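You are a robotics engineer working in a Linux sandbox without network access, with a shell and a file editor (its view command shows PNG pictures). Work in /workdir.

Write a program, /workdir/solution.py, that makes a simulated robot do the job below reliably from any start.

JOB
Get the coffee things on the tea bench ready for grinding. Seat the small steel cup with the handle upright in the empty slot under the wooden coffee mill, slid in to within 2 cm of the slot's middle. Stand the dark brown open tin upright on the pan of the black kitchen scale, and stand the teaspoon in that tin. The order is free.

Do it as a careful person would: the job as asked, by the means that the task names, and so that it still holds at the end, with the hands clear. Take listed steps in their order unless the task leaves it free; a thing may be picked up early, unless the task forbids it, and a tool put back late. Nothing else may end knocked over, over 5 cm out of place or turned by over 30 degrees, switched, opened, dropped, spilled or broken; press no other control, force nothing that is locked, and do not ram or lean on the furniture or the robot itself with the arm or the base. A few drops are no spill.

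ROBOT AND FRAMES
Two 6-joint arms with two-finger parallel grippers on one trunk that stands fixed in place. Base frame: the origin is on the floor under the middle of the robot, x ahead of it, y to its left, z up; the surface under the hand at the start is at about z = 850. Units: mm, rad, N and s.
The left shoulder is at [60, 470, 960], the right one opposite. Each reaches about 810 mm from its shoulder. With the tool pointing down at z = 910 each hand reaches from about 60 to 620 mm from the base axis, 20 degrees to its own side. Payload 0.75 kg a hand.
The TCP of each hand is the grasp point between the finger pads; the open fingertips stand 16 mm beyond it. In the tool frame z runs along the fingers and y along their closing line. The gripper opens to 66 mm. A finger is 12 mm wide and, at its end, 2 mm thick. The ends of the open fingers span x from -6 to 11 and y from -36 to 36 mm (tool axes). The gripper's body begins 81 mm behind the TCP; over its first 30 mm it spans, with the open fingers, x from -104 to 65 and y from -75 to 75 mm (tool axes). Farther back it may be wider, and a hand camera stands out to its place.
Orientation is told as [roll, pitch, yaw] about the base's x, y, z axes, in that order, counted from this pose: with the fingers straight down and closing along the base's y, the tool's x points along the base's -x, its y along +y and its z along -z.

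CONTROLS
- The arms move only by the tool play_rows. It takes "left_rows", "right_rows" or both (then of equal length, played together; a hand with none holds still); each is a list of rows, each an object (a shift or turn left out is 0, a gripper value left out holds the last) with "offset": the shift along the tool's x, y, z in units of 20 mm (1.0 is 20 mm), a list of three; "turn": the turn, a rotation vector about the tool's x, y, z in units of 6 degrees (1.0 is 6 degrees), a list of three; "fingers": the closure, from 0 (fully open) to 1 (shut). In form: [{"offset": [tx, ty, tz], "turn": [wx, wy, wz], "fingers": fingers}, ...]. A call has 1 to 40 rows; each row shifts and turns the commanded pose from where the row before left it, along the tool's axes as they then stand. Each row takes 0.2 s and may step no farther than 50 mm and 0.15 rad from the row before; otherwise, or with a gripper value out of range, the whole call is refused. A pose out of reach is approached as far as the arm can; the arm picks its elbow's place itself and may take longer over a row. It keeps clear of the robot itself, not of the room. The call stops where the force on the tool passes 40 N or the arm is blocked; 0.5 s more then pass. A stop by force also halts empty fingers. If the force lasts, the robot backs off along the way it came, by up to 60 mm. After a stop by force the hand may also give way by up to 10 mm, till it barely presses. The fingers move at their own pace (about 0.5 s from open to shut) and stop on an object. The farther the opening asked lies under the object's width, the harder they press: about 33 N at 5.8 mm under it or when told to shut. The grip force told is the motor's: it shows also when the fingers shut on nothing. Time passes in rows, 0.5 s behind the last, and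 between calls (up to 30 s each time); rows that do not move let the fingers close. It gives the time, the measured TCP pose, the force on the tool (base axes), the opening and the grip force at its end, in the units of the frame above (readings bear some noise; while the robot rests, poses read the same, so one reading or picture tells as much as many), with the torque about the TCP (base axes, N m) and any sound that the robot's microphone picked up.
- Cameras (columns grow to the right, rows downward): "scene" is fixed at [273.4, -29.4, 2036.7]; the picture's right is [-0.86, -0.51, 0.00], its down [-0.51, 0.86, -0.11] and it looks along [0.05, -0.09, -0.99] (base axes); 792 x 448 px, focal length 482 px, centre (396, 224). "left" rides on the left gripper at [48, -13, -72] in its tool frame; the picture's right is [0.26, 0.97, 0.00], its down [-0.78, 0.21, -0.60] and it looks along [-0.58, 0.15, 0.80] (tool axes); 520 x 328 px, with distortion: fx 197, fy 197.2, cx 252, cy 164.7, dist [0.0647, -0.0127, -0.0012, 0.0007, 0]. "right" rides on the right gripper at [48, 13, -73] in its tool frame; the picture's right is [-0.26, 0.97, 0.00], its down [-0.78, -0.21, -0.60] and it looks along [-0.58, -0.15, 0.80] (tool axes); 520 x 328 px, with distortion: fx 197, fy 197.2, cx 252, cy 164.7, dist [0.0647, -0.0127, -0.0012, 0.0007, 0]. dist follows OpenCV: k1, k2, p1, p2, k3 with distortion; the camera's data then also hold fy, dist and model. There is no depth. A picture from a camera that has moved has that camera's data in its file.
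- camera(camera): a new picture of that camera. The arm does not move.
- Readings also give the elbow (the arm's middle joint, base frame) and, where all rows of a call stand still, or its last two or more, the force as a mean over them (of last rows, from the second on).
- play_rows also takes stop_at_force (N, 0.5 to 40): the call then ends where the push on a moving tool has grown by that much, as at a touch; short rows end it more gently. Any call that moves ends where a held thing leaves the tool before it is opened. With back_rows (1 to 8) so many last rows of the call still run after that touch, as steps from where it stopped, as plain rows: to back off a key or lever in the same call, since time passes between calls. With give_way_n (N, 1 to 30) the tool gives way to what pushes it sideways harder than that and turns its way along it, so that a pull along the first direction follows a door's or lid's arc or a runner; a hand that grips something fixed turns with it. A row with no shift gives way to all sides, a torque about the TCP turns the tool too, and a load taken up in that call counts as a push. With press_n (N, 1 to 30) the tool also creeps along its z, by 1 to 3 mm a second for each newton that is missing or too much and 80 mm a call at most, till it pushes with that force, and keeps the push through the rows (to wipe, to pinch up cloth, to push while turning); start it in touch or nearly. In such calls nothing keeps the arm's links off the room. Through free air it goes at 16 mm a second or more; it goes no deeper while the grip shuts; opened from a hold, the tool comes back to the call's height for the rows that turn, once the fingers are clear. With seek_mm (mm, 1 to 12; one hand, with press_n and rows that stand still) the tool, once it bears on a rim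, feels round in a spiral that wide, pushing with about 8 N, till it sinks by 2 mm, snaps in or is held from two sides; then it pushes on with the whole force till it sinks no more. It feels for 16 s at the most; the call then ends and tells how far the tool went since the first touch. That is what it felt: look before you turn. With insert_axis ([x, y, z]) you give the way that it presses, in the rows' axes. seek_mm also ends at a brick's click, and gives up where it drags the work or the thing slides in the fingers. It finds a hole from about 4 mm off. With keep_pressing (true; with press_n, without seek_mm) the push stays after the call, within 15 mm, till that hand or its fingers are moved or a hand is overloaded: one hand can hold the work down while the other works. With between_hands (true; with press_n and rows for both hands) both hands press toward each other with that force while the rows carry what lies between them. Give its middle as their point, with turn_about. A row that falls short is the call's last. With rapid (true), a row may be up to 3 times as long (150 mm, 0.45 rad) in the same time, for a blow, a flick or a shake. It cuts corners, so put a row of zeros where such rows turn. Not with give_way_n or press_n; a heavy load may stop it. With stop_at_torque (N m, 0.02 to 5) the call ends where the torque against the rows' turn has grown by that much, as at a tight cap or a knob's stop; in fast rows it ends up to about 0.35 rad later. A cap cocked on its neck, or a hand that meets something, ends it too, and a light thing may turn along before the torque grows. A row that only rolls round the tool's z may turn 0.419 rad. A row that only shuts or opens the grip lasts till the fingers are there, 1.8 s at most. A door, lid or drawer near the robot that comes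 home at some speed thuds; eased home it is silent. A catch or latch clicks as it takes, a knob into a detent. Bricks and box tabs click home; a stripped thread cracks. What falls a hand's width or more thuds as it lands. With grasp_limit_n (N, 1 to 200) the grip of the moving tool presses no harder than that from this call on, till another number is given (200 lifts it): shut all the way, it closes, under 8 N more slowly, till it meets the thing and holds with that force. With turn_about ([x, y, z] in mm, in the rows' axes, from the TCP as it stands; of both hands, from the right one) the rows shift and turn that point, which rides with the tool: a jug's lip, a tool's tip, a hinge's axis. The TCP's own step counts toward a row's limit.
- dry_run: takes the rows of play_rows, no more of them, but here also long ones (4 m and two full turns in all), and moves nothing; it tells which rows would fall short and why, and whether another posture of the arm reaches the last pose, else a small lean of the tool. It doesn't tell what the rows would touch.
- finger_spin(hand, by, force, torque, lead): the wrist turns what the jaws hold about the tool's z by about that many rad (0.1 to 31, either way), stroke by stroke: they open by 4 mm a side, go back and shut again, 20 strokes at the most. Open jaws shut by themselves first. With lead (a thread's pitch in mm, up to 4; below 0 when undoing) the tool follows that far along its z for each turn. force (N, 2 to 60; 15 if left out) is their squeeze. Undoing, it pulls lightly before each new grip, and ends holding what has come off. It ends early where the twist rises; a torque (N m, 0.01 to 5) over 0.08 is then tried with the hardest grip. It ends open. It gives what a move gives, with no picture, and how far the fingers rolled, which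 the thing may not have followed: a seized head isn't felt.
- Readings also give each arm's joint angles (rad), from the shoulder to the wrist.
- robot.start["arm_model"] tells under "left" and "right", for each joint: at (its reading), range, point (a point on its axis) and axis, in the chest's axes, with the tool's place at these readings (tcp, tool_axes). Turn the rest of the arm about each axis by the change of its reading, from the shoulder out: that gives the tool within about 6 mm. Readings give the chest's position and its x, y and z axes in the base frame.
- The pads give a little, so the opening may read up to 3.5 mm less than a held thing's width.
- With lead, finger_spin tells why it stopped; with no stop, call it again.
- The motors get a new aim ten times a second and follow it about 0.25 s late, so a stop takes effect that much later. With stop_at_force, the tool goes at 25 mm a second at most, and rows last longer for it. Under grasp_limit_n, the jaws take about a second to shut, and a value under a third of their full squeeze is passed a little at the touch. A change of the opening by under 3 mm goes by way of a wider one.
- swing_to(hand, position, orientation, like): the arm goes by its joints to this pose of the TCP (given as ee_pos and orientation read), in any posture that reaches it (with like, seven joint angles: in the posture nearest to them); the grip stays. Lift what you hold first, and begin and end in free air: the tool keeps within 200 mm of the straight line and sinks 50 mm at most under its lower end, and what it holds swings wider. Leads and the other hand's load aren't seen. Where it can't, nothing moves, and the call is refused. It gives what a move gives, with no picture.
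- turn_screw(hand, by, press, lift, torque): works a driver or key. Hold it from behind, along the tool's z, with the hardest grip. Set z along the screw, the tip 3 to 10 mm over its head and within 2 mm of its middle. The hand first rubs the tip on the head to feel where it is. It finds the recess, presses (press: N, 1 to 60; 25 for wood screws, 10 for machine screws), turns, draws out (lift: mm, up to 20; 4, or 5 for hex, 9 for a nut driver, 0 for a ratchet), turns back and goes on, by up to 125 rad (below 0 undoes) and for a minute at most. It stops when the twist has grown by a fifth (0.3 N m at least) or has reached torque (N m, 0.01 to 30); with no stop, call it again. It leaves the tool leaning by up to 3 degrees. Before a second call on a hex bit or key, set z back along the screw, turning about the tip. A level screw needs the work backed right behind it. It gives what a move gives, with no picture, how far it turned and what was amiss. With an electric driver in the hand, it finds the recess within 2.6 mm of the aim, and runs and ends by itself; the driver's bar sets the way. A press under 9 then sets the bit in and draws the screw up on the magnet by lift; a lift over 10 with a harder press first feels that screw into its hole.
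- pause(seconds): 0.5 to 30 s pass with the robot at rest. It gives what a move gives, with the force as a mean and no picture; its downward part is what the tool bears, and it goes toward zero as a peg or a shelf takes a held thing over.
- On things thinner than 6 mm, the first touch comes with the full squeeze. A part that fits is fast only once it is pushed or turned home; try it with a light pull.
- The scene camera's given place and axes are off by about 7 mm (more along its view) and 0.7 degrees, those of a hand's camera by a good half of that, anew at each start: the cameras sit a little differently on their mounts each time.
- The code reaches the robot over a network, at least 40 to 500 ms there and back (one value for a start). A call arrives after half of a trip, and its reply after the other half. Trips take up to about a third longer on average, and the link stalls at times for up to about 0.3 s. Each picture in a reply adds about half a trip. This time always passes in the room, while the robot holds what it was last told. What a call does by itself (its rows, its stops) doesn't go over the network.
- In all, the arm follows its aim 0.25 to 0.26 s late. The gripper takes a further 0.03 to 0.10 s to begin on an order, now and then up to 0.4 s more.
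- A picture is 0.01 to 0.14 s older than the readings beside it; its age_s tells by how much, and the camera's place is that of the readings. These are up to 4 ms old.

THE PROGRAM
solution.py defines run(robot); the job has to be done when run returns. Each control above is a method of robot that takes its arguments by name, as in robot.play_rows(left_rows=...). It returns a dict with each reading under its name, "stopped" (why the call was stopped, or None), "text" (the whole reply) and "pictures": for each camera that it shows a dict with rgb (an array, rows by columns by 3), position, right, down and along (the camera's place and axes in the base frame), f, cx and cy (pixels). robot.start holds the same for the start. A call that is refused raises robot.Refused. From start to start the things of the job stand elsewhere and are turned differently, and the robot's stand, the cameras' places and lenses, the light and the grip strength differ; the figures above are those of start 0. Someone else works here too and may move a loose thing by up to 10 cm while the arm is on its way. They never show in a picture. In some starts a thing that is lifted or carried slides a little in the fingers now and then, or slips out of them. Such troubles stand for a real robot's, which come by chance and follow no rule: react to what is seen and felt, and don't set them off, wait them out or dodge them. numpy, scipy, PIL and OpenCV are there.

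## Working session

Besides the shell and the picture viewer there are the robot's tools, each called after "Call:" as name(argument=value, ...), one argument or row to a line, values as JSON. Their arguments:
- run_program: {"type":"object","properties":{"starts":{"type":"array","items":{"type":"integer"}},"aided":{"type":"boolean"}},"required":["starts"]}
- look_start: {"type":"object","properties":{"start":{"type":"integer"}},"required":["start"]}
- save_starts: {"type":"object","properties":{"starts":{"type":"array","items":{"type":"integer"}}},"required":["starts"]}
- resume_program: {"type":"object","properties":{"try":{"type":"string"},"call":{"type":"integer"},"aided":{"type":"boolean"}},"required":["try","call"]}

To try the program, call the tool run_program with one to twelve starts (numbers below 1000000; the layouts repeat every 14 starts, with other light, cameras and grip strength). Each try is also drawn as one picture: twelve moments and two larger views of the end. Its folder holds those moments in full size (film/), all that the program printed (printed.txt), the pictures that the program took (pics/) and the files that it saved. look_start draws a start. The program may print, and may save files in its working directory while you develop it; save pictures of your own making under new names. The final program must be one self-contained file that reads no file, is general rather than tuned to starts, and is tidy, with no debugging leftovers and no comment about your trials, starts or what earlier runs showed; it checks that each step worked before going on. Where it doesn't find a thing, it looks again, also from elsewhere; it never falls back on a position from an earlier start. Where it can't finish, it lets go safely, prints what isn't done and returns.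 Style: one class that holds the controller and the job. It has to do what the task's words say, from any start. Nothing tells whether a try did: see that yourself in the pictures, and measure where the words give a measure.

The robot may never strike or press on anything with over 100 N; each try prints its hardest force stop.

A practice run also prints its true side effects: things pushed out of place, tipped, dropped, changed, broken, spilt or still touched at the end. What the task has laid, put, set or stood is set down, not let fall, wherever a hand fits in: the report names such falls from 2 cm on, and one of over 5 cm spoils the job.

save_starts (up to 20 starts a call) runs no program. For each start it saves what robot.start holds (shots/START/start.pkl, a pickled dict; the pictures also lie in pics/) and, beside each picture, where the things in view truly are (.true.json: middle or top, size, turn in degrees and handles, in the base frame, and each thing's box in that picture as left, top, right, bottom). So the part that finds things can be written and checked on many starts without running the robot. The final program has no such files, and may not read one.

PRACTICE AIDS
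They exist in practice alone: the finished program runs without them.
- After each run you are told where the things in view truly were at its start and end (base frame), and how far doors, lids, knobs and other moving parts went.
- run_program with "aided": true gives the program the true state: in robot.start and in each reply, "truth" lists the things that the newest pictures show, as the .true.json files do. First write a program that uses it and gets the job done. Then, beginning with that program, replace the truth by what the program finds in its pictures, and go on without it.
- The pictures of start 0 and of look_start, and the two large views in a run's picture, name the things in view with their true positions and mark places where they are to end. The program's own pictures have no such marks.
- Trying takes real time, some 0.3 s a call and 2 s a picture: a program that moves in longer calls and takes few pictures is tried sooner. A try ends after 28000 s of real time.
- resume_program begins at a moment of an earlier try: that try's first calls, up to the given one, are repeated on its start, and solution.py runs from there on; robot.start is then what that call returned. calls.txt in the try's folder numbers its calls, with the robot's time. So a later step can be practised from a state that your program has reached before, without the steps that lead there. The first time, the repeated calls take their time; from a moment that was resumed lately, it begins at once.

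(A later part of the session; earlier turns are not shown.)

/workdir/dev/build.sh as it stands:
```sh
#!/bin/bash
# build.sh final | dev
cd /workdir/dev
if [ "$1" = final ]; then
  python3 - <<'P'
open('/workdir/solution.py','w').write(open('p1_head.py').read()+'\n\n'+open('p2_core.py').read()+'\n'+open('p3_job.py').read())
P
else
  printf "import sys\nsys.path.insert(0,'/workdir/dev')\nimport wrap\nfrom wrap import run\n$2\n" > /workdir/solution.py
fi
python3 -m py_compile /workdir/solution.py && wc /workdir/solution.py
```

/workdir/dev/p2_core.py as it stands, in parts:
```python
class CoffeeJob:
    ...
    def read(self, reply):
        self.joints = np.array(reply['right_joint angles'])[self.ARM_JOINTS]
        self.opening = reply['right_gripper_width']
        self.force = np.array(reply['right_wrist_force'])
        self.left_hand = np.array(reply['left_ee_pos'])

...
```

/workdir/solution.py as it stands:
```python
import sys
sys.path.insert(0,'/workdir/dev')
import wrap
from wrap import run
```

```bash
cd /workdir/runs; ls | tail -8; for d in 02[4-9]* 03*; do python3 - "$d" <<'P'
import sys,re
d=sys.argv[1]
try: L=open(d+'/dev.txt').read().split('\n')
except: sys.exit()
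st=None
for i,l in enumerate(L):
    if '== fetch_spoon' in l: st=1
    if '== deliver_spoon' in l: st=None
    if st and 'touch_down' in l:
        print(d,l.split('touch_down')[1][-150:],'|',L[i+1][:90],'|',L[i+2][:60])
P
done
```

```text
031_start223
032_start216
032_start220
032_start223
033_start223
033_start224
033_start225
033_start226
024_start1  16.1/6 12.2/7 7.7/8 5.5/8 3.3/7 1.4/7 -0.3/8 -2.0/6 -3.4/6 -4.8/8 -6.6/7 -7.3/11 -7.3/11 | 134 STOP stopped in row 1 (right hand): the force on the tool passed its limit at 41 N (th | 134 == recover spoon
024_start1  10.6/7 6.0/7 4.1/8 2.0/8 0.3/9 -1.3/6 -2.3/6 -3.6/7 -5.3/7 -7.2/6 -7.2/13 -7.1/7 | 171 fingers 0 -> 8.2 grip 33.3 | 172 == deliver_spoon
025_start147  10.9/8 5.0/7 3.4/6 2.2/7 1.8/13 1.8/8 | 123 fingers 0 -> 8.4 grip 21.2 | 124 == deliver_spoon
025_start30  8.6/8 6.3/8 3.7/7 2.4/8 1.1/10 0.8/19 0.8/11 | 133 fingers 0 -> 8.2 grip 32.9 | 134 == deliver_spoon
025_start31  11.7/8 6.0/8 3.4/7 2.6/10 2.7/18 2.8/11 | 123 fingers 0 -> 8.1 grip 32.1 | 124 == deliver_spoon
025_start33  11.0/5 7.4/7 4.6/6 3.3/6 1.4/6 0.1/6 -1.5/6 -3.7/6 -5.0/6 -5.9/11 -5.9/4 | 134 fingers 0 -> 8.1 grip 27.4 | 135 == deliver_spoon
025_start34  12.1/6 8.0/7 5.3/6 3.2/7 2.7/7 1.3/12 1.3/15 1.3/17 1.3/13 | 175 fingers 0 -> 8.1 grip 33.6 | 176 == deliver_spoon
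025_start36  14.3/7 8.6/6 6.4/6 4.1/7 2.3/7 0.6/5 -0.0/6 -1.8/9 -1.7/14 -1.7/10 | 142 fingers 0 -> 8.3 grip 33.3 | 143 == deliver_spoon
025_start37  8.2/8 5.7/8 4.2/7 3.4/12 3.4/4 | 156 fingers 0 -> 8.3 grip 33.1 | 157 == deliver_spoon
025_start38  12.6/4 7.6/6 4.6/5 3.7/5 2.7/8 2.6/14 2.1/8 | 231 fingers 0 -> 8.4 grip 33.3 | 232 == deliver_spoon
025_start40  9.6/6 6.1/6 4.0/5 1.9/7 0.8/8 0.4/15 0.4/9 | 127 fingers 0 -> 8.2 grip 32.4 | 128 == deliver_spoon
025_start41  11.4/7 7.0/7 3.8/7 3.9/13 3.4/6 | 123 fingers 0 -> 8.1 grip 32.7 | 124 == deliver_spoon
026_start38  11.2/4 7.6/5 2.6/5 2.5/7 2.0/8 2.0/12 2.0/5 | 166 fingers 0 -> 8.4 grip 33.1 | 167 == deliver_spoon
027_start201  9.8/6 6.5/5 2.9/6 1.5/5 0.9/5 -0.7/6 -2.6/7 -3.3/6 -4.6/6 -6.7/8 -6.6/12 -6.8/8 | 195 fingers 0 -> 8.3 grip 32.9 | 196 == deliver_spoon
028_start202  12.6/4 9.5/7 5.0/7 2.8/8 2.3/7 1.9/12 1.9/8 | 128 fingers 0 -> 8.4 grip 29.2 | 129 == deliver_spoon
028_start202  9.3/7 5.6/7 3.8/7 2.1/6 0.7/7 0.7/10 0.7/9 | 168 fingers 0 -> 8.2 grip 29.0 | 169 == deliver_spoon
028_start203  10.1/5 7.7/6 3.8/7 3.3/7 1.2/8 1.3/15 0.8/8 | 128 fingers 0 -> 8.1 grip 33.2 | 129 == deliver_spoon
028_start204  12.8/5 10.0/7 5.3/7 3.3/7 2.7/7 0.2/8 -0.2/6 -1.9/9 -2.4/12 -2.3/15 -2.3/9 | 134 fingers 0 -> 8.0 grip 25.5 | 135 == deliver_spoon
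028_start205  9.9/7 5.6/8 4.4/7 3.5/14 3.5/7 | 121 fingers 0 -> 8.1 grip 33.0 | 122 == deliver_spoon
028_start206  12.4/2 10.0/5 5.7/5 4.0/5 2.6/5 2.6/9 2.6/6 | 123 fingers 0 -> 8.4 grip 21.1 | 124 == deliver_spoon
028_start207  10.3/1 7.0/2 5.7/4 2.7/4 0.9/6 0.9/11 0.9/6 | 126 fingers 0 -> 8.2 grip 33.3 | 127 == deliver_spoon
028_start208  10.7/7 6.5/6 3.9/7 2.8/5 0.9/6 0.9/10 0.9/8 | 122 fingers 0 -> 8.2 grip 33.1 | 123 == deliver_spoon
028_start209  11.7/7 6.9/7 4.5/7 4.4/12 4.4/8 | 133 fingers 0 -> 8.1 grip 33.0 | 134 == deliver_spoon
028_start210  9.2/6 5.9/7 3.2/7 1.9/7 1.4/11 1.5/8 | 131 fingers 0 -> 8.5 grip 21.7 | 132 == deliver_spoon
028_start211  13.2/7 8.3/8 5.3/8 3.4/7 2.0/7 0.9/7 -0.7/8 -1.8/8 -3.5/8 -5.1/6 -6.2/7 -7.1/13 -7.6/8 | 133 fingers 0 -> 8.2 grip 33.0 | 134 == deliver_spoon
029_start212  9.6/7 6.0/8 3.4/8 1.7/5 1.7/10 1.3/4 | 163 fingers 0 -> 8.4 grip 26.0 | 164 == deliver_spoon
029_start213  9.8/7 5.9/8 3.9/6 2.4/6 1.3/11 1.4/19 0.8/12 | 163 fingers 0 -> 8.3 grip 25.0 | 164 == deliver_spoon
029_start214  11.5/4 8.5/7 5.1/6 2.9/6 1.8/7 1.9/10 1.8/16 1.9/10 | 124 fingers 0 -> 8.4 grip 26.0 | 125 == deliver_spoon
029_start215  10.1/5 6.6/6 3.9/6 2.6/7 0.5/7 -1.0/7 -2.2/6 -3.4/6 -5.0/6 -6.1/6 -6.5/13 -6.5/6 | 132 fingers 0 -> 8.4 grip 20.3 | 133 == deliver_spoon
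029_start216  9.6/4 6.9/5 4.4/7 1.6/4 0.6/9 0.6/3 | 126 fingers 0 -> 8.4 grip 21.6 | 127 == deliver_spoon
029_start217  12.6/5 10.4/7 6.4/6 4.2/6 2.5/8 0.9/7 -0.8/8 -2.2/7 -2.1/13 -2.6/8 | 133 fingers 0 -> 8.0 grip 25.8 | 134 == deliver_spoon
029_start218  11.3/7 7.3/7 3.6/6 2.8/7 1.7/10 1.8/11 1.6/17 1.6/10 | 123 fingers 0 -> 8.1 grip 33.1 | 124 == deliver_spoon
029_start219  8.6/8 5.4/8 3.6/9 2.5/8 2.2/18 2.2/8 | 168 fingers 0 -> 8.3 grip 30.4 | 169 == deliver_spoon
029_start220  11.9/4 7.8/6 4.7/6 3.5/5 2.3/5 0.9/6 -2.0/4 -3.5/4 -5.2/6 -6.5/5 -7.1/6 -8.6/5 -9.5/8 -9.5/11 -9.5/6 | 191 fingers 0 -> 8.4 grip 32.9 | 192 == deliver_spoon
029_start221  14.2/4 10.2/5 7.5/6 4.1/6 2.9/6 0.7/5 -1.1/5 -1.4/11 -1.4/5 | 137 fingers 0 -> 8.4 grip 33.1 | 138 == deliver_spoon
029_start222  11.4/6 7.4/7 4.3/6 3.2/7 1.8/8 1.3/12 1.3/9 | 116 fingers 0 -> 8.3 grip 32.6 | 117 == deliver_spoon
029_start222  13.3/4 9.8/6 6.3/6 3.2/7 2.5/7 1.3/9 1.3/13 1.3/12 | 153 fingers 0 -> 8.1 grip 33.1 | 154 == deliver_spoon
029_start223  10.3/4 8.2/7 6.0/7 3.1/8 2.4/10 2.6/16 3.1/10 | 205 fingers 0 -> 8.2 grip 23.7 | 206 == deliver_spoon
030_start212  10.2/5 5.7/9 3.9/7 2.4/7 1.4/8 1.4/13 1.4/7 | 126 fingers 0 -> 8.4 grip 25.9 | 127 == deliver_spoon
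030_start223  11.2/4 8.3/6 5.9/7 4.3/8 2.6/10 2.7/12 2.5/18 2.6/12 | 315 fingers 0 -> 8.2 grip 23.7 | 316 == deliver_spoon
032_start216  13.3/4 9.8/7 6.0/6 3.9/7 2.2/9 2.2/12 2.2/17 1.7/11 | 133 fingers 0 -> 8.3 grip 21.8 | 134 == deliver_spoon
032_start220  11.5/2 8.7/3 5.9/5 1.7/4 0.5/5 0.2/4 -0.9/5 -1.4/5 -3.0/5 -5.5/6 -6.8/5 -8.3/5 -8.4/10 -8.9/4 | 124 fingers 0 -> 8.4 grip 33.3 | 125 == deliver_spoon
032_start220  11.1/2 8.4/5 5.1/5 3.4/5 1.8/5 0.6/6 -1.0/5 -2.6/5 -4.1/5 -6.1/6 -7.0/5 -8.5/6 -10.4/6 -11.9/8 -11.9/10 -12.0/13 -12.0/9 | 171 fingers 0 -> 8.9 grip 32.8 | 172 == deliver_spoon
032_start223  11.0/5 8.7/6 4.9/7 4.0/7 2.8/11 3.2/14 2.9/10 | 130 fingers 0 -> 8.2 grip 24.4 | 131 == deliver_spoon
033_start223  9.8/3 7.9/5 6.1/7 3.6/6 2.5/8 2.5/13 2.6/10 | 172 fingers 0 -> 8.2 grip 23.6 | 173 == deliver_spoon
033_start224  9.3/7 6.1/8 4.1/8 2.4/6 1.4/12 1.5/16 1.5/20 1.0/14 | 133 STOP stopped in row 1 (right hand): the force on the tool passed its limit at 40 N (th | 133 == recover spoon
033_start224  12.1/8 7.5/7 4.1/7 3.2/6 1.2/7 -1.0/8 -1.7/11 -1.7/4 | 167 fingers 0 -> 8.3 grip 33.4 | 168 == deliver_spoon
033_start225  10.3/7 5.9/8 3.6/8 2.1/9 2.2/15 1.8/8 | 162 fingers 0 -> 8.4 grip 25.9 | 163 == deliver_spoon
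033_start226  9.7/8 6.0/7 3.8/7 2.6/8 1.4/10 1.4/18 1.5/11 | 129 fingers 0 -> 8.3 grip 25.6 | 130 == deliver_spoon
```

```bash
cd /workdir/dev; ./build.sh final; awk 'length>120{print FILENAME": "FNR": "length}' /workdir/solution.py; python3 -m pyflakes /workdir/solution.py 2>&1 | head; cp /workdir/solution.py old/solution_034.py
```

```text
 1206  7366 60441 /workdir/solution.py
python3.13: No module named pyflakes
```

Call:
run_program(
  starts=[300],
)

```text
start 300: the program ran to its end; ended at 292 s after 180 calls; force stops 0; side effects: none; picture: runs/034_start300/film.png
truly, at the start (base frame, mm): grounds cup middle [496.0, -142.0, 878.0], turned -90.0 degrees; ground coffee tin middle [486.0, -281.0, 892.0], turned 126.0 degrees; kitchen scale pan top [683.0, -320.0, 868.0], turned -90.0 degrees; teaspoon middle [349.0, -297.0, 852.0], turned 132.0 degrees; kitchen scale tare button middle [579.0, -375.0, 869.0], slid to -0.0 (shut 0.0, open 2.0); guest cup middle [625.0, 470.0, 882.0], turned -90.0 degrees; tea cup middle [610.0, 310.0, 889.0], turned -90.0 degrees; guest cup middle [625.0, 610.0, 882.0], turned -90.0 degrees; serving tray middle [685.0, 540.0, 859.0], turned -90.0 degrees; kitchen scale middle [665.0, -320.0, 859.0], turned -90.0 degrees; tea cup middle [710.0, 310.0, 889.0], turned -90.0 degrees; wooden saucer middle [735.0, 470.0, 863.0], turned -90.0 degrees; wooden saucer middle [735.0, 610.0, 863.0], turned -90.0 degrees; matcha bowl middle [630.0, 170.0, 885.0], turned -90.0 degrees
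truly, at the end (base frame, mm): grounds cup middle [450.0, 72.0, 890.0], turned -89.0 degrees; coffee mill cup bay top [455.0, 70.0, 862.0], turned -90.0 degrees; ground coffee tin middle [674.0, -321.0, 910.0], turned 118.0 degrees; kitchen scale pan top [683.0, -320.0, 868.0], turned -90.0 degrees; teaspoon middle [688.0, -313.0, 927.0], turned -158.0 degrees; coffee mill crank middle [460.0, 8.0, 1036.0], turned to 0.0 degrees (shut 0.0, open 360.0); guest cup middle [625.0, 470.0, 882.0], turned -90.0 degrees; coffee mill middle [460.0, 70.0, 927.0], turned -90.0 degrees; tea cup middle [610.0, 310.0, 889.0], turned -90.0 degrees; guest cup middle [625.0, 610.0, 882.0], turned -90.0 degrees; serving tray middle [685.0, 540.0, 859.0], turned -90.0 degrees; tea cup middle [710.0, 310.0, 889.0], turned -90.0 degrees; wooden saucer middle [735.0, 470.0, 863.0], turned -90.0 degrees; wooden saucer middle [735.0, 610.0, 863.0], turned -90.0 degrees; matcha bowl middle [630.0, 170.0, 885.0], turned -90.0 degrees
truly, parts that move: kitchen scale tare button slides from 0 (shut) to 2 (open) mm: -0 at the start, -0 to -0 on the way, -0 at the end; green tea button slides from 0 (shut) to 3 (open) mm: -0 at the start, -0 to -0 on the way, -0 at the end; coffee mill crank turns from 0 (shut) to 360 (open) degrees: -0 at the start, -0 to -0 on the way, 0 at the end; kettle switch turns from 0 (shut) to 14 (open) degrees: 0 at the start, 0 to 0 on the way, 0 at the end; kettle lid turns from 0 (shut) to 82 (open) degrees: -0 at the start, -0 to -0 on the way, -0 at the end; tea chest top drawer slides from 0 (shut) to 416 (open) mm: 0 at the start, 0 to 0 on the way, 0 at the end
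The coffee things are ready.
```

```bash
cd /workdir; ls runs | tail -3; cmp solution.py dev/old/solution_034.py && echo same; cat runs/034_start300/printed.txt
```

```text
033_start225
033_start226
034_start300
same
The coffee things are ready.
```

View /workdir/runs/034_start300/film.png

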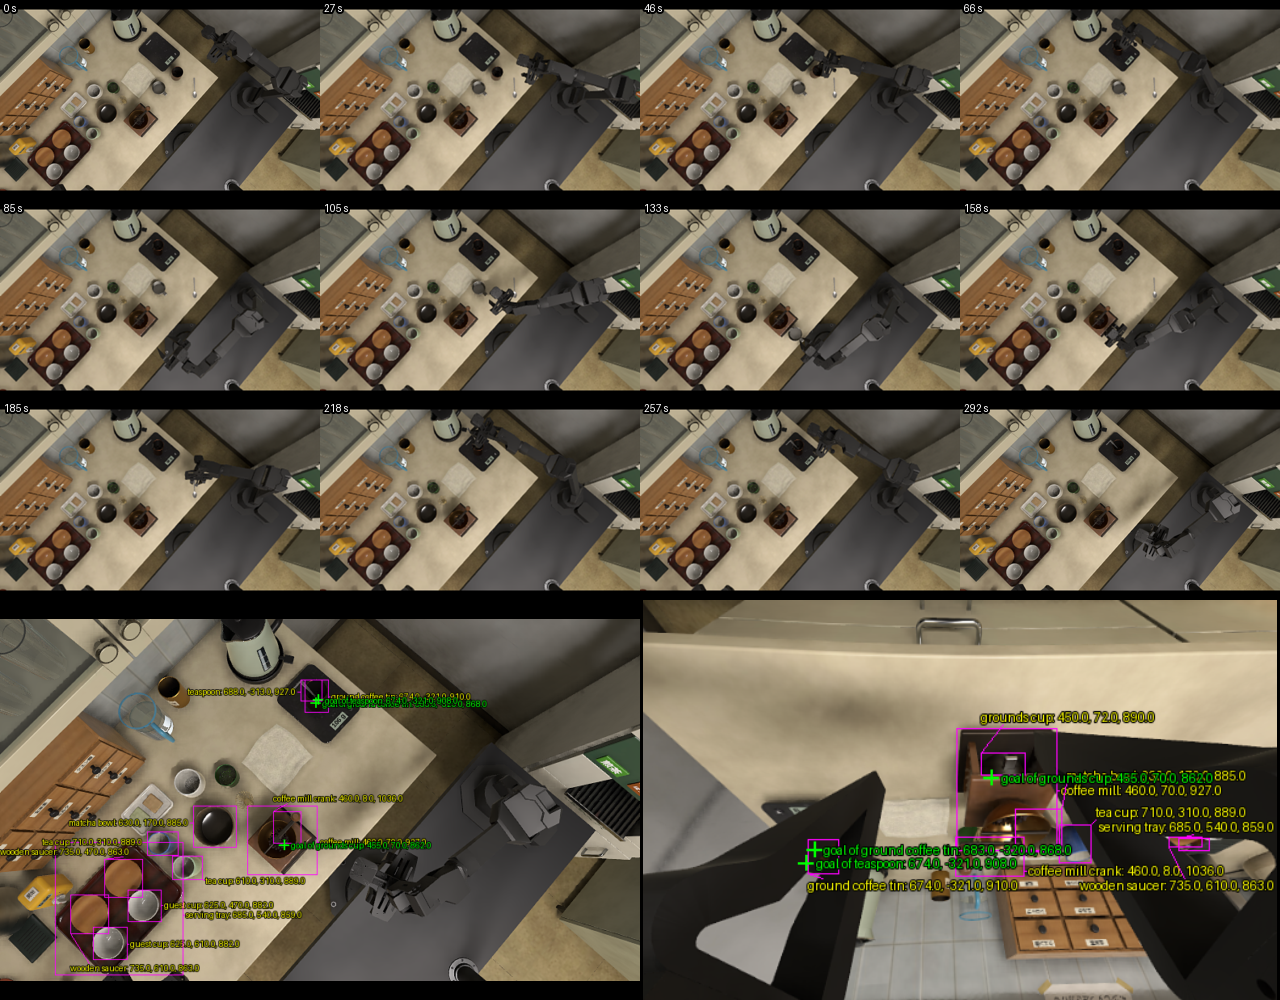

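Call:
run_program(
  starts=[301,302,303,304,305,306,307,308,309,310,311,312],
)

```text
start 301: the program ran to its end; ended at 302 s after 178 calls; force stops 0; side effects: none; picture: runs/035_start301/film.png
truly, at the start (base frame, mm): grounds cup middle [418.0, -63.0, 878.0], turned -90.0 degrees; ground coffee tin middle [477.0, -268.0, 892.0], turned -103.0 degrees; kitchen scale pan top [683.0, -320.0, 868.0], turned -90.0 degrees; teaspoon middle [376.0, -236.0, 852.0], turned 81.0 degrees; coffee mill crank middle [460.0, 8.0, 1036.0], turned to -0.0 degrees (shut 0.0, open 360.0); kitchen scale tare button middle [579.0, -375.0, 869.0], slid to -0.0 (shut 0.0, open 2.0); guest cup middle [625.0, 470.0, 882.0], turned -90.0 degrees; tea cup middle [610.0, 310.0, 889.0], turned -90.0 degrees
truly, at the end (base frame, mm): grounds cup middle [447.0, 73.0, 890.0], turned -90.0 degrees; coffee mill cup bay top [455.0, 70.0, 862.0], turned -90.0 degrees; ground coffee tin middle [681.0, -320.0, 910.0], turned -118.0 degrees; kitchen scale pan top [683.0, -320.0, 868.0], turned -90.0 degrees; teaspoon middle [700.0, -316.0, 929.0], turned -165.0 degrees; coffee mill crank middle [460.0, 8.0, 1036.0], turned to 0.0 degrees (shut 0.0, open 360.0); coffee mill middle [460.0, 70.0, 927.0], turned -90.0 degrees; guest cup middle [625.0, 470.0, 882.0], turned -90.0 degrees; bamboo whisk middle [610.0, 55.0, 903.0], turned -90.0 degrees; tea cup middle [610.0, 310.0, 889.0], turned -90.0 degrees
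truly, parts that move: coffee mill crank turns from 0 (shut) to 360 (open) degrees: -0 at the start, -0 to -0 on the way, 0 at the end; kitchen scale tare button slides from 0 (shut) to 2 (open) mm: -0 at the start, -0 to -0 on the way, -0 at the end; green tea button slides from 0 (shut) to 3 (open) mm: -0 at the start, -0 to -0 on the way, -0 at the end; kettle switch turns from 0 (shut) to 14 (open) degrees: 0 at the start, 0 to 0 on the way, 0 at the end; kettle lid turns from 0 (shut) to 82 (open) degrees: -0 at the start, -0 to -0 on the way, -0 at the end
The coffee things are ready.

start 302: the program ran to its end; ended at 338 s after 233 calls; force stops 1, the hardest at 40 N; side effects: none; picture: runs/035_start302/film.png
truly, at the start (base frame, mm): grounds cup middle [506.0, -81.0, 878.0], turned -90.0 degrees; ground coffee tin middle [450.0, -232.0, 892.0], turned 105.0 degrees; kitchen scale pan top [683.0, -320.0, 868.0], turned -90.0 degrees; teaspoon middle [417.0, -354.0, 852.0], turned 72.0 degrees; coffee mill crank middle [460.0, 8.0, 1036.0], turned to -0.0 degrees (shut 0.0, open 360.0); guest cup middle [625.0, 470.0, 882.0], turned -90.0 degrees; tea cup middle [610.0, 310.0, 889.0], turned -90.0 degrees; guest cup middle [625.0, 610.0, 882.0], turned -90.0 degrees; kitchen scale tare button middle [579.0, -375.0, 869.0], slid to -0.0 (shut 0.0, open 2.0); serving tray middle [685.0, 540.0, 859.0], turned -90.0 degrees; coffee mill middle [460.0, 70.0, 927.0], turned -90.0 degrees; tea cup middle [710.0, 310.0, 889.0], turned -90.0 degrees; wooden saucer middle [735.0, 470.0, 863.0], turned -90.0 degrees; kitchen scale middle [665.0, -320.0, 859.0], turned -90.0 degrees; table cloth middle [645.0, -103.0, 851.0], its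 own corners [[561.0, -19.0, 851.0], [565.0, -184.0, 852.0], [721.0, -185.0, 851.0], [717.0, -19.0, 853.0]], 100% lying open; wooden saucer middle [735.0, 610.0, 863.0], turned -90.0 degrees
truly, at the end (base frame, mm): grounds cup middle [448.0, 72.0, 890.0], turned -90.0 degrees; coffee mill cup bay top [455.0, 70.0, 862.0], turned -90.0 degrees; ground coffee tin middle [681.0, -323.0, 910.0], turned 90.0 degrees; teaspoon middle [703.0, -322.0, 931.0], turned -161.0 degrees; coffee mill crank middle [460.0, 8.0, 1036.0], turned to 0.0 degrees (shut 0.0, open 360.0); guest cup middle [625.0, 470.0, 882.0], turned -90.0 degrees; coffee mill middle [460.0, 70.0, 927.0], turned -90.0 degrees; tea cup middle [610.0, 310.0, 889.0], turned -90.0 degrees; guest cup middle [625.0, 610.0, 882.0], turned -90.0 degrees; serving tray middle [685.0, 540.0, 859.0], turned -90.0 degrees; tea cup middle [710.0, 310.0, 889.0], turned -90.0 degrees; wooden saucer middle [735.0, 470.0, 863.0], turned -90.0 degrees; wooden saucer middle [735.0, 610.0, 863.0], turned -90.0 degrees; matcha bowl middle [630.0, 170.0, 885.0], turned -90.0 degrees
truly, parts that move: coffee mill crank turns from 0 (shut) to 360 (open) degrees: -0 at the start, -0 to -0 on the way, 0 at the end; kitchen scale tare button slides from 0 (shut) to 2 (open) mm: -0 at the start, -0 to -0 on the way, -0 at the end; green tea button slides from 0 (shut) to 3 (open) mm: -0 at the start, -0 to -0 on the way, -0 at the end; kettle switch turns from 0 (shut) to 14 (open) degrees: 0 at the start, 0 to 0 on the way, 0 at the end; kettle lid turns from 0 (shut) to 82 (open) degrees: -0 at the start, -0 to -0 on the way, -0 at the end
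With the spoon, a move was stopped (stopped in row 1 (right hand): the force on the tool passed its limit at 40 N (the readings are from after the stop); the commanded pose is now the measured one).
The coffee things are ready.

start 303: the program ran to its end; ended at 281 s after 178 calls; force stops 0; side effects: none; picture: runs/035_start303/film.png
truly, at the start (base frame, mm): grounds cup middle [321.0, -44.0, 878.0], turned -90.0 degrees; ground coffee tin middle [493.0, -300.0, 892.0], turned 75.0 degrees; kitchen scale pan top [683.0, -320.0, 868.0], turned -90.0 degrees; teaspoon middle [335.0, -369.0, 852.0], turned -9.0 degrees; coffee mill crank middle [460.0, 8.0, 1036.0], turned to -0.0 degrees (shut 0.0, open 360.0); kitchen scale tare button middle [579.0, -375.0, 869.0], slid to -0.0 (shut 0.0, open 2.0); guest cup middle [625.0, 470.0, 882.0], turned -90.0 degrees; tea cup middle [610.0, 310.0, 889.0], turned -90.0 degrees
truly, at the end (base frame, mm): grounds cup middle [448.0, 72.0, 890.0], turned -91.0 degrees; coffee mill cup bay top [455.0, 70.0, 862.0], turned -90.0 degrees; ground coffee tin middle [679.0, -323.0, 910.0], turned 54.0 degrees; teaspoon middle [690.0, -323.0, 923.0], turned -167.0 degrees; coffee mill crank middle [460.0, 8.0, 1036.0], turned to -0.0 degrees (shut 0.0, open 360.0); coffee mill middle [460.0, 70.0, 927.0], turned -90.0 degrees; guest cup middle [625.0, 470.0, 882.0], turned -90.0 degrees; tea cup middle [610.0, 310.0, 889.0], turned -90.0 degrees
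truly, parts that move: coffee mill crank turns from 0 (shut) to 360 (open) degrees: -0 at the start, -0 to -0 on the way, -0 at the end; kitchen scale tare button slides from 0 (shut) to 2 (open) mm: -0 at the start, -0 to -0 on the way, -0 at the end; green tea button slides from 0 (shut) to 3 (open) mm: -0 at the start, -0 to -0 on the way, -0 at the end; kettle switch turns from 0 (shut) to 14 (open) degrees: 0 at the start, 0 to 0 on the way, 0 at the end; kettle lid turns from 0 (shut) to 82 (open) degrees: -0 at the start, -0 to -0 on the way, -0 at the end; tea chest top drawer slides from 0 (shut) to 416 (open) mm: 0 at the start, 0 to 0 on the way, 0 at the end
The coffee things are ready.

start 304: the program ran to its end; ended at 298 s after 191 calls; force stops 0; side effects: none; picture: runs/035_start304/film.png
truly, at the start (base frame, mm): grounds cup middle [319.0, -65.0, 878.0], turned -90.0 degrees; ground coffee tin middle [431.0, -283.0, 892.0], turned 75.0 degrees; kitchen scale pan top [633.0, -320.0, 868.0], turned -90.0 degrees; teaspoon middle [397.0, -197.0, 852.0], turned -172.0 degrees; guest cup middle [575.0, 470.0, 882.0], turned -90.0 degrees; coffee mill crank middle [410.0, 8.0, 1036.0], turned to -0.0 degrees (shut 0.0, open 360.0); kitchen scale tare button middle [529.0, -375.0, 869.0], slid to -0.0 (shut 0.0, open 2.0); tea cup middle [560.0, 310.0, 889.0], turned -90.0 degrees; guest cup middle [575.0, 610.0, 882.0], turned -90.0 degrees; serving tray middle [635.0, 540.0, 859.0], turned -90.0 degrees; kitchen scale middle [615.0, -320.0, 859.0], turned -90.0 degrees; wooden saucer middle [685.0, 470.0, 863.0], turned -90.0 degrees; tea cup middle [660.0, 310.0, 889.0], turned -90.0 degrees; wooden saucer middle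 [685.0, 610.0, 863.0], turned -90.0 degrees; table cloth middle [595.0, -103.0, 851.0], its own corners [[511.0, -19.0, 851.0], [515.0, -184.0, 852.0], [671.0, -185.0, 851.0], [667.0, -19.0, 853.0]], 100% lying open; matcha bowl middle [580.0, 170.0, 885.0], turned -90.0 degrees
truly, at the end (base frame, mm): grounds cup middle [396.0, 71.0, 890.0], turned -90.0 degrees; ground coffee tin middle [627.0, -322.0, 910.0], turned 57.0 degrees; kitchen scale pan top [633.0, -320.0, 868.0], turned -90.0 degrees; teaspoon middle [637.0, -320.0, 923.0], turned -165.0 degrees; coffee mill crank middle [410.0, 8.0, 1036.0], turned to -0.0 degrees (shut 0.0, open 360.0); guest cup middle [575.0, 470.0, 882.0], turned -90.0 degrees; coffee mill middle [410.0, 70.0, 927.0], turned -90.0 degrees; tea cup middle [560.0, 310.0, 889.0], turned -90.0 degrees; guest cup middle [575.0, 610.0, 882.0], turned -90.0 degrees; serving tray middle [635.0, 540.0, 859.0], turned -90.0 degrees; wooden saucer middle [685.0, 470.0, 863.0], turned -90.0 degrees; tea cup middle [660.0, 310.0, 889.0], turned -90.0 degrees; bamboo whisk middle [560.0, 55.0, 903.0], turned -90.0 degrees; wooden saucer middle [685.0, 610.0, 863.0], turned -90.0 degrees; matcha bowl middle [580.0, 170.0, 885.0], turned -90.0 degrees
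truly, parts that move: coffee mill crank turns from 0 (shut) to 360 (open) degrees: -0 at the start, -0 to -0 on the way, -0 at the end; kitchen scale tare button slides from 0 (shut) to 2 (open) mm: -0 at the start, -0 to -0 on the way, -0 at the end; kettle switch turns from 0 (shut) to 14 (open) degrees: 0 at the start, 0 to 0 on the way, 0 at the end; kettle lid turns from 0 (shut) to 82 (open) degrees: -0 at the start, -0 to -0 on the way, -0 at the end; tea chest top drawer slides from 0 (shut) to 416 (open) mm: 0 at the start, 0 to 0 on the way, 0 at the end
With the cup, the cup is not where it was.
The coffee things are ready.

start 305: the program ran to its end; ended at 351 s after 192 calls; force stops 0; side effects: none; picture: runs/035_start305/film.png
truly, at the start (base frame, mm): grounds cup middle [508.0, -86.0, 878.0], turned -90.0 degrees; ground coffee tin middle [520.0, -185.0, 892.0], turned 5.0 degrees; kitchen scale pan top [683.0, -320.0, 868.0], turned -90.0 degrees; teaspoon middle [330.0, -251.0, 852.0], turned -168.0 degrees; coffee mill crank middle [460.0, 8.0, 1036.0], turned to -0.0 degrees (shut 0.0, open 360.0); guest cup middle [625.0, 470.0, 882.0], turned -90.0 degrees; tea cup middle [610.0, 310.0, 889.0], turned -90.0 degrees; guest cup middle [625.0, 610.0, 882.0], turned -90.0 degrees; kitchen scale tare button middle [579.0, -375.0, 869.0], slid to -0.0 (shut 0.0, open 2.0); serving tray middle [685.0, 540.0, 859.0], turned -90.0 degrees; tea cup middle [710.0, 310.0, 889.0], turned -90.0 degrees; wooden saucer middle [735.0, 470.0, 863.0], turned -90.0 degrees; coffee mill middle [460.0, 70.0, 927.0], turned -90.0 degrees; kitchen scale middle [665.0, -320.0, 859.0], turned -90.0 degrees; wooden saucer middle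 [735.0, 610.0, 863.0], turned -90.0 degrees; matcha bowl middle [630.0, 170.0, 885.0], turned -90.0 degrees
truly, at the end (base frame, mm): grounds cup middle [448.0, 72.0, 890.0], turned -89.0 degrees; coffee mill cup bay top [455.0, 70.0, 862.0], turned -90.0 degrees; ground coffee tin middle [679.0, -322.0, 910.0], turned -18.0 degrees; teaspoon middle [688.0, -320.0, 923.0], turned -167.0 degrees; coffee mill crank middle [460.0, 8.0, 1036.0], turned to -0.0 degrees (shut 0.0, open 360.0); guest cup middle [625.0, 470.0, 882.0], turned -90.0 degrees; coffee mill middle [460.0, 70.0, 927.0], turned -90.0 degrees; tea cup middle [610.0, 310.0, 889.0], turned -90.0 degrees; guest cup middle [625.0, 610.0, 882.0], turned -90.0 degrees; serving tray middle [685.0, 540.0, 859.0], turned -90.0 degrees; tea cup middle [710.0, 310.0, 889.0], turned -90.0 degrees; wooden saucer middle [735.0, 470.0, 863.0], turned -90.0 degrees; bamboo whisk middle [610.0, 55.0, 903.0], turned -90.0 degrees; wooden saucer middle [735.0, 610.0, 863.0], turned -90.0 degrees; matcha bowl middle [630.0, 170.0, 885.0], turned -90.0 degrees
truly, parts that move: coffee mill crank turns from 0 (shut) to 360 (open) degrees: -0 at the start, -0 to -0 on the way, -0 at the end; kitchen scale tare button slides from 0 (shut) to 2 (open) mm: -0 at the start, -0 to -0 on the way, -0 at the end; green tea button slides from 0 (shut) to 3 (open) mm: -0 at the start, -0 to -0 on the way, -0 at the end; kettle switch turns from 0 (shut) to 14 (open) degrees: 0 at the start, 0 to 0 on the way, 0 at the end; kettle lid turns from 0 (shut) to 82 (open) degrees: -0 at the start, -0 to -0 on the way, -0 at the end; tea chest top drawer slides from 0 (shut) to 416 (open) mm: 0 at the start, 0 to 0 on the way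, 0 at the end
The coffee things are ready.

start 306: the program ran to its end; ended at 287 s after 189 calls; force stops 0; side effects: none; picture: runs/035_start306/film.png
truly, at the start (base frame, mm): grounds cup middle [448.0, -125.0, 878.0], turned -90.0 degrees; ground coffee tin middle [467.0, -269.0, 892.0], turned 177.0 degrees; kitchen scale pan top [683.0, -370.0, 868.0], turned -90.0 degrees; teaspoon middle [355.0, -284.0, 852.0], turned 130.0 degrees; guest cup middle [625.0, 420.0, 882.0], turned -90.0 degrees; coffee mill crank middle [460.0, -42.0, 1036.0], turned to -0.0 degrees (shut 0.0, open 360.0); kitchen scale tare button middle [579.0, -425.0, 869.0], slid to -0.0 (shut 0.0, open 2.0); guest cup middle [625.0, 560.0, 882.0], turned -90.0 degrees; tea cup middle [610.0, 260.0, 889.0], turned -90.0 degrees; serving tray middle [685.0, 490.0, 859.0], turned -90.0 degrees; kitchen scale middle [665.0, -370.0, 859.0], turned -90.0 degrees; wooden saucer middle [735.0, 420.0, 863.0], turned -90.0 degrees; wooden saucer middle [735.0, 560.0, 863.0], turned -90.0 degrees; table cloth middle [645.0, -154.0, 851.0], its own corners [[561.0, -69.0, 851.0], [565.0, -234.0, 852.0], [721.0, -235.0, 851.0], [717.0, -69.0, 853.0]], 100% lying open; coffee mill middle [460.0, 20.0, 927.0], turned -90.0 degrees; tea cup middle [710.0, 260.0, 889.0], turned -90.0 degrees
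truly, at the end (base frame, mm): grounds cup middle [450.0, 24.0, 890.0], turned -89.0 degrees; coffee mill cup bay top [455.0, 20.0, 862.0], turned -90.0 degrees; ground coffee tin middle [681.0, -372.0, 910.0], turned 157.0 degrees; teaspoon middle [692.0, -372.0, 923.0], turned -173.0 degrees; coffee mill crank middle [460.0, -42.0, 1036.0], turned to 0.0 degrees (shut 0.0, open 360.0); coffee mill middle [460.0, 20.0, 927.0], turned -90.0 degrees; guest cup middle [625.0, 420.0, 882.0], turned -90.0 degrees; guest cup middle [625.0, 560.0, 882.0], turned -90.0 degrees; tea cup middle [610.0, 260.0, 889.0], turned -90.0 degrees; serving tray middle [685.0, 490.0, 859.0], turned -90.0 degrees; wooden saucer middle [735.0, 420.0, 863.0], turned -90.0 degrees; wooden saucer middle [735.0, 560.0, 863.0], turned -90.0 degrees; bamboo whisk middle [610.0, 5.0, 903.0], turned -90.0 degrees; tea cup middle [710.0, 260.0, 889.0], turned -90.0 degrees
truly, parts that move: coffee mill crank turns from 0 (shut) to 360 (open) degrees: -0 at the start, -0 to -0 on the way, 0 at the end; kitchen scale tare button slides from 0 (shut) to 2 (open) mm: -0 at the start, -0 to -0 on the way, -0 at the end; green tea button slides from 0 (shut) to 3 (open) mm: -0 at the start, -0 to -0 on the way, -0 at the end; tea chest top drawer slides from 0 (shut) to 416 (open) mm: 0 at the start, 0 to 0 on the way, 0 at the end; kettle switch turns from 0 (shut) to 14 (open) degrees: 0 at the start, 0 to 0 on the way, 0 at the end; kettle lid turns from 0 (shut) to 82 (open) degrees: -0 at the start, -0 to -0 on the way, -0 at the end
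The coffee things are ready.

start 307: the program ran to its end; ended at 322 s after 179 calls; force stops 0; side effects: none; picture: runs/035_start307/film.png
truly, at the start (base frame, mm): grounds cup middle [378.0, -89.0, 878.0], turned -90.0 degrees; ground coffee tin middle [491.0, -242.0, 892.0], turned -160.0 degrees; kitchen scale pan top [683.0, -320.0, 868.0], turned -90.0 degrees; teaspoon middle [475.0, -414.0, 852.0], turned -17.0 degrees; coffee mill crank middle [460.0, 8.0, 1036.0], turned to -0.0 degrees (shut 0.0, open 360.0); kitchen scale tare button middle [579.0, -375.0, 869.0], slid to -0.0 (shut 0.0, open 2.0); guest cup middle [625.0, 470.0, 882.0], turned -90.0 degrees; guest cup middle [625.0, 610.0, 882.0], turned -90.0 degrees
truly, at the end (base frame, mm): grounds cup middle [447.0, 73.0, 890.0], turned -90.0 degrees; coffee mill cup bay top [455.0, 70.0, 862.0], turned -90.0 degrees; ground coffee tin middle [689.0, -324.0, 910.0], turned 179.0 degrees; teaspoon middle [702.0, -323.0, 925.0], turned -165.0 degrees; coffee mill crank middle [460.0, 8.0, 1036.0], turned to -0.0 degrees (shut 0.0, open 360.0); coffee mill middle [460.0, 70.0, 927.0], turned -90.0 degrees; guest cup middle [625.0, 470.0, 882.0], turned -90.0 degrees; bamboo whisk middle [610.0, 55.0, 903.0], turned -90.0 degrees; guest cup middle [625.0, 610.0, 882.0], turned -90.0 degrees
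truly, parts that move: coffee mill crank turns from 0 (shut) to 360 (open) degrees: -0 at the start, -0 to -0 on the way, -0 at the end; kitchen scale tare button slides from 0 (shut) to 2 (open) mm: -0 at the start, -0 to -0 on the way, -0 at the end; kettle switch turns from 0 (shut) to 14 (open) degrees: 0 at the start, 0 to 0 on the way, 0 at the end; kettle lid turns from 0 (shut) to 82 (open) degrees: -0 at the start, -0 to -0 on the way, -0 at the end; tea chest top drawer slides from 0 (shut) to 416 (open) mm: 0 at the start, 0 to 0 on the way, 0 at the end
The coffee things are ready.

start 308: the program ran to its end; ended at 263 s after 184 calls; force stops 0; side effects: none; picture: runs/035_start308/film.png
truly, at the start (base frame, mm): grounds cup middle [406.0, -58.0, 878.0], turned -90.0 degrees; ground coffee tin middle [369.0, -245.0, 892.0], turned 55.0 degrees; kitchen scale pan top [633.0, -320.0, 868.0], turned -90.0 degrees; teaspoon middle [388.0, -334.0, 852.0], turned -16.0 degrees; coffee mill crank middle [410.0, 8.0, 1036.0], turned to -0.0 degrees (shut 0.0, open 360.0); guest cup middle [575.0, 470.0, 882.0], turned -90.0 degrees; kitchen scale tare button middle [529.0, -375.0, 869.0], slid to -0.0 (shut 0.0, open 2.0); tea cup middle [560.0, 310.0, 889.0], turned -90.0 degrees; guest cup middle [575.0, 610.0, 882.0], turned -90.0 degrees
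truly, at the end (base frame, mm): grounds cup middle [399.0, 68.0, 890.0], turned -91.0 degrees; coffee mill cup bay top [405.0, 70.0, 862.0], turned -90.0 degrees; ground coffee tin middle [638.0, -317.0, 910.0], turned 28.0 degrees; teaspoon middle [652.0, -318.0, 925.0], turned -168.0 degrees; coffee mill crank middle [410.0, 8.0, 1036.0], turned to 0.0 degrees (shut 0.0, open 360.0); coffee mill middle [410.0, 70.0, 927.0], turned -90.0 degrees; guest cup middle [575.0, 470.0, 882.0], turned -90.0 degrees; bamboo whisk middle [560.0, 55.0, 903.0], turned -90.0 degrees; tea cup middle [560.0, 310.0, 889.0], turned -90.0 degrees; guest cup middle [575.0, 610.0, 882.0], turned -90.0 degrees
truly, parts that move: coffee mill crank turns from 0 (shut) to 360 (open) degrees: -0 at the start, -0 to -0 on the way, 0 at the end; kitchen scale tare button slides from 0 (shut) to 2 (open) mm: -0 at the start, -0 to -0 on the way, -0 at the end; tea chest top drawer slides from 0 (shut) to 416 (open) mm: 0 at the start, 0 to 0 on the way, 0 at the end; kettle switch turns from 0 (shut) to 14 (open) degrees: 0 at the start, 0 to 0 on the way, 0 at the end; kettle lid turns from 0 (shut) to 82 (open) degrees: -0 at the start, -0 to -0 on the way, -0 at the end
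The coffee things are ready.

start 309: the program ran to its end; ended at 348 s after 195 calls; force stops 0; side effects: none; picture: runs/035_start309/film.png
truly, at the start (base frame, mm): grounds cup middle [419.0, -81.0, 878.0], turned -90.0 degrees; ground coffee tin middle [376.0, -248.0, 892.0], turned 108.0 degrees; kitchen scale pan top [683.0, -320.0, 868.0], turned -90.0 degrees; teaspoon middle [352.0, -389.0, 852.0], turned -18.0 degrees; guest cup middle [625.0, 470.0, 882.0], turned -90.0 degrees; coffee mill crank middle [460.0, 8.0, 1036.0], turned to -0.0 degrees (shut 0.0, open 360.0); tea cup middle [610.0, 310.0, 889.0], turned -90.0 degrees; guest cup middle [625.0, 610.0, 882.0], turned -90.0 degrees; kitchen scale tare button middle [579.0, -375.0, 869.0], slid to -0.0 (shut 0.0, open 2.0); serving tray middle [685.0, 540.0, 859.0], turned -90.0 degrees; tea cup middle [710.0, 310.0, 889.0], turned -90.0 degrees; wooden saucer middle [735.0, 470.0, 863.0], turned -90.0 degrees; coffee mill middle [460.0, 70.0, 927.0], turned -90.0 degrees; wooden saucer middle [735.0, 610.0, 863.0], turned -90.0 degrees; matcha bowl middle [630.0, 170.0, 885.0], turned -90.0 degrees
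truly, at the end (base frame, mm): grounds cup middle [446.0, 72.0, 890.0], turned -90.0 degrees; coffee mill cup bay top [455.0, 70.0, 862.0], turned -90.0 degrees; ground coffee tin middle [681.0, -322.0, 910.0], turned 87.0 degrees; teaspoon middle [694.0, -318.0, 926.0], turned -166.0 degrees; coffee mill crank middle [460.0, 8.0, 1036.0], turned to 0.0 degrees (shut 0.0, open 360.0); guest cup middle [625.0, 470.0, 882.0], turned -90.0 degrees; coffee mill middle [460.0, 70.0, 927.0], turned -90.0 degrees; tea cup middle [610.0, 310.0, 889.0], turned -90.0 degrees; guest cup middle [625.0, 610.0, 882.0], turned -90.0 degrees; serving tray middle [685.0, 540.0, 859.0], turned -90.0 degrees; tea cup middle [710.0, 310.0, 889.0], turned -90.0 degrees; wooden saucer middle [735.0, 470.0, 863.0], turned -90.0 degrees; wooden saucer middle [735.0, 610.0, 863.0], turned -90.0 degrees; matcha bowl middle [630.0, 170.0, 885.0], turned -90.0 degrees
truly, parts that move: coffee mill crank turns from 0 (shut) to 360 (open) degrees: -0 at the start, -0 to -0 on the way, 0 at the end; kitchen scale tare button slides from 0 (shut) to 2 (open) mm: -0 at the start, -0 to -0 on the way, -0 at the end; green tea button slides from 0 (shut) to 3 (open) mm: -0 at the start, -0 to -0 on the way, -0 at the end; kettle switch turns from 0 (shut) to 14 (open) degrees: 0 at the start, 0 to 0 on the way, 0 at the end; kettle lid turns from 0 (shut) to 82 (open) degrees: -0 at the start, -0 to -0 on the way, -0 at the end; roasted tea button slides from 0 (shut) to 3 (open) mm: -0 at the start, -0 to -0 on the way, -0 at the end; tea chest top drawer slides from 0 (shut) to 416 (open) mm: 0 at the start, 0 to 0 on the way, 0 at the end
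With the cup, the cup is not where it was.
The coffee things are ready.

start 310: the program ran to its end; ended at 253 s after 181 calls; force stops 0; side effects: none; picture: runs/035_start310/film.png
truly, at the start (base frame, mm): grounds cup middle [440.0, -207.0, 878.0], turned -90.0 degrees; ground coffee tin middle [435.0, -358.0, 892.0], turned 15.0 degrees; kitchen scale pan top [633.0, -320.0, 868.0], turned -90.0 degrees; teaspoon middle [336.0, -384.0, 852.0], turned 81.0 degrees; guest cup middle [575.0, 470.0, 882.0], turned -90.0 degrees; kitchen scale tare button middle [529.0, -375.0, 869.0], slid to -0.0 (shut 0.0, open 2.0); tea cup middle [560.0, 310.0, 889.0], turned -90.0 degrees; guest cup middle [575.0, 610.0, 882.0], turned -90.0 degrees; serving tray middle [635.0, 540.0, 859.0], turned -90.0 degrees; wooden saucer middle [685.0, 470.0, 863.0], turned -90.0 degrees; tea cup middle [660.0, 310.0, 889.0], turned -90.0 degrees; kitchen scale middle [615.0, -320.0, 859.0], turned -90.0 degrees; wooden saucer middle [685.0, 610.0, 863.0], turned -90.0 degrees; matcha bowl middle [580.0, 170.0, 885.0], turned -90.0 degrees
truly, at the end (base frame, mm): grounds cup middle [400.0, 73.0, 890.0], turned -90.0 degrees; coffee mill cup bay top [405.0, 70.0, 862.0], turned -90.0 degrees; ground coffee tin middle [628.0, -325.0, 910.0], turned 13.0 degrees; teaspoon middle [644.0, -322.0, 927.0], turned -170.0 degrees; coffee mill crank middle [410.0, 8.0, 1036.0], turned to 0.0 degrees (shut 0.0, open 360.0); guest cup middle [575.0, 470.0, 882.0], turned -90.0 degrees; coffee mill middle [410.0, 70.0, 927.0], turned -90.0 degrees; tea cup middle [560.0, 310.0, 889.0], turned -90.0 degrees; guest cup middle [575.0, 610.0, 882.0], turned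 -90.0 degrees; serving tray middle [635.0, 540.0, 859.0], turned -90.0 degrees; wooden saucer middle [685.0, 470.0, 863.0], turned -90.0 degrees; tea cup middle [660.0, 310.0, 889.0], turned -90.0 degrees; bamboo whisk middle [560.0, 55.0, 903.0], turned -90.0 degrees; wooden saucer middle [685.0, 610.0, 863.0], turned -90.0 degrees; matcha bowl middle [580.0, 170.0, 885.0], turned -90.0 degrees
truly, parts that move: kitchen scale tare button slides from 0 (shut) to 2 (open) mm: -0 at the start, -0 to -0 on the way, -0 at the end; coffee mill crank turns from 0 (shut) to 360 (open) degrees: -0 at the start, -0 to -0 on the way, 0 at the end; kettle switch turns from 0 (shut) to 14 (open) degrees: 0 at the start, 0 to 0 on the way, 0 at the end; kettle lid turns from 0 (shut) to 82 (open) degrees: -0 at the start, -0 to -0 on the way, -0 at the end; tea chest top drawer slides from 0 (shut) to 416 (open) mm: 0 at the start, 0 to 0 on the way, 0 at the end
The coffee things are ready.

start 311: the program ran to its end; ended at 295 s after 214 calls; force stops 0; side effects: none; picture: runs/035_start311/film.png
truly, at the start (base frame, mm): grounds cup middle [342.0, -59.0, 878.0], turned -90.0 degrees; ground coffee tin middle [374.0, -281.0, 892.0], turned -177.0 degrees; kitchen scale pan top [633.0, -320.0, 868.0], turned -90.0 degrees; teaspoon middle [368.0, -399.0, 852.0], turned -16.0 degrees; kitchen scale tare button middle [529.0, -375.0, 869.0], slid to -0.0 (shut 0.0, open 2.0); guest cup middle [575.0, 470.0, 882.0], turned -90.0 degrees; tea cup middle [560.0, 310.0, 889.0], turned -90.0 degrees; guest cup middle [575.0, 610.0, 882.0], turned -90.0 degrees; kitchen scale middle [615.0, -320.0, 859.0], turned -90.0 degrees; serving tray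 middle [635.0, 540.0, 859.0], turned -90.0 degrees; wooden saucer middle [685.0, 470.0, 863.0], turned -90.0 degrees; tea cup middle [660.0, 310.0, 889.0], turned -90.0 degrees; wooden saucer middle [685.0, 610.0, 863.0], turned -90.0 degrees; coffee mill crank middle [410.0, 8.0, 1036.0], turned to -0.0 degrees (shut 0.0, open 360.0); matcha bowl middle [580.0, 170.0, 885.0], turned -90.0 degrees
truly, at the end (base frame, mm): grounds cup middle [398.0, 71.0, 890.0], turned -89.0 degrees; coffee mill cup bay top [405.0, 70.0, 862.0], turned -90.0 degrees; ground coffee tin middle [637.0, -322.0, 910.0], turned 159.0 degrees; teaspoon middle [649.0, -320.0, 925.0], turned -164.0 degrees; coffee mill crank middle [410.0, 8.0, 1036.0], turned to 0.0 degrees (shut 0.0, open 360.0); guest cup middle [575.0, 470.0, 882.0], turned -90.0 degrees; coffee mill middle [410.0, 70.0, 927.0], turned -90.0 degrees; tea cup middle [560.0, 310.0, 889.0], turned -90.0 degrees; guest cup middle [575.0, 610.0, 882.0], turned -90.0 degrees; serving tray middle [635.0, 540.0, 859.0], turned -90.0 degrees; wooden saucer middle [685.0, 470.0, 863.0], turned -90.0 degrees; tea cup middle [660.0, 310.0, 889.0], turned -90.0 degrees; bamboo whisk middle [560.0, 55.0, 903.0], turned -90.0 degrees; wooden saucer middle [685.0, 610.0, 863.0], turned -90.0 degrees; matcha bowl middle [580.0, 170.0, 885.0], turned -90.0 degrees
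truly, parts that move: kitchen scale tare button slides from 0 (shut) to 2 (open) mm: -0 at the start, -0 to -0 on the way, -0 at the end; coffee mill crank turns from 0 (shut) to 360 (open) degrees: -0 at the start, -0 to -0 on the way, 0 at the end; tea chest top drawer slides from 0 (shut) to 416 (open) mm: 0 at the start, 0 to 0 on the way, 0 at the end; kettle switch turns from 0 (shut) to 14 (open) degrees: 0 at the start, 0 to 0 on the way, 0 at the end; kettle lid turns from 0 (shut) to 82 (open) degrees: -0 at the start, -0 to -0 on the way, -0 at the end
With the tin, it slipped out of the fingers.
The coffee things are ready.

start 312: the program ran to its end; ended at 362 s after 247 calls; force stops 0; side effects: none; picture: runs/035_start312/film.png
truly, at the start (base frame, mm): grounds cup middle [312.0, -192.0, 878.0], turned -90.0 degrees; ground coffee tin middle [436.0, -221.0, 892.0], turned 63.0 degrees; kitchen scale pan top [633.0, -320.0, 868.0], turned -90.0 degrees; teaspoon middle [384.0, -366.0, 852.0], turned -93.0 degrees; guest cup middle [575.0, 470.0, 882.0], turned -90.0 degrees; kitchen scale tare button middle [529.0, -375.0, 869.0], slid to -0.0 (shut 0.0, open 2.0); coffee mill crank middle [410.0, 8.0, 1036.0], turned to -0.0 degrees (shut 0.0, open 360.0); tea cup middle [560.0, 310.0, 889.0], turned -90.0 degrees; guest cup middle [575.0, 610.0, 882.0], turned -90.0 degrees
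truly, at the end (base frame, mm): grounds cup middle [399.0, 73.0, 890.0], turned -89.0 degrees; coffee mill cup bay top [405.0, 70.0, 862.0], turned -90.0 degrees; ground coffee tin middle [645.0, -322.0, 910.0], turned 44.0 degrees; teaspoon middle [661.0, -316.0, 927.0], turned -174.0 degrees; coffee mill crank middle [410.0, 8.0, 1036.0], turned to -0.0 degrees (shut 0.0, open 360.0); coffee mill middle [410.0, 70.0, 927.0], turned -90.0 degrees; guest cup middle [575.0, 470.0, 882.0], turned -90.0 degrees; bamboo whisk middle [560.0, 55.0, 903.0], turned -90.0 degrees; tea cup middle [560.0, 310.0, 889.0], turned -90.0 degrees; guest cup middle [575.0, 610.0, 882.0], turned -90.0 degrees
truly, parts that move: kitchen scale tare button slides from 0 (shut) to 2 (open) mm: -0 at the start, -0 to -0 on the way, -0 at the end; coffee mill crank turns from 0 (shut) to 360 (open) degrees: -0 at the start, -0 to -0 on the way, -0 at the end; kettle switch turns from 0 (shut) to 14 (open) degrees: 0 at the start, 0 to 0 on the way, 0 at the end; tea chest top drawer slides from 0 (shut) to 416 (open) mm: 0 at the start, 0 to 0 on the way, 0 at the end; kettle lid turns from 0 (shut) to 82 (open) degrees: -0 at the start, -0 to -0 on the way, -0 at the end; tea chest second drawer slides from 0 (shut) to 416 (open) mm: 0 at the start, 0 to 0 on the way, 0 at the end
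With the spoon, it slipped out of the fingers.
With the spoon, the fingers missed the spoon.
The coffee things are ready.
```

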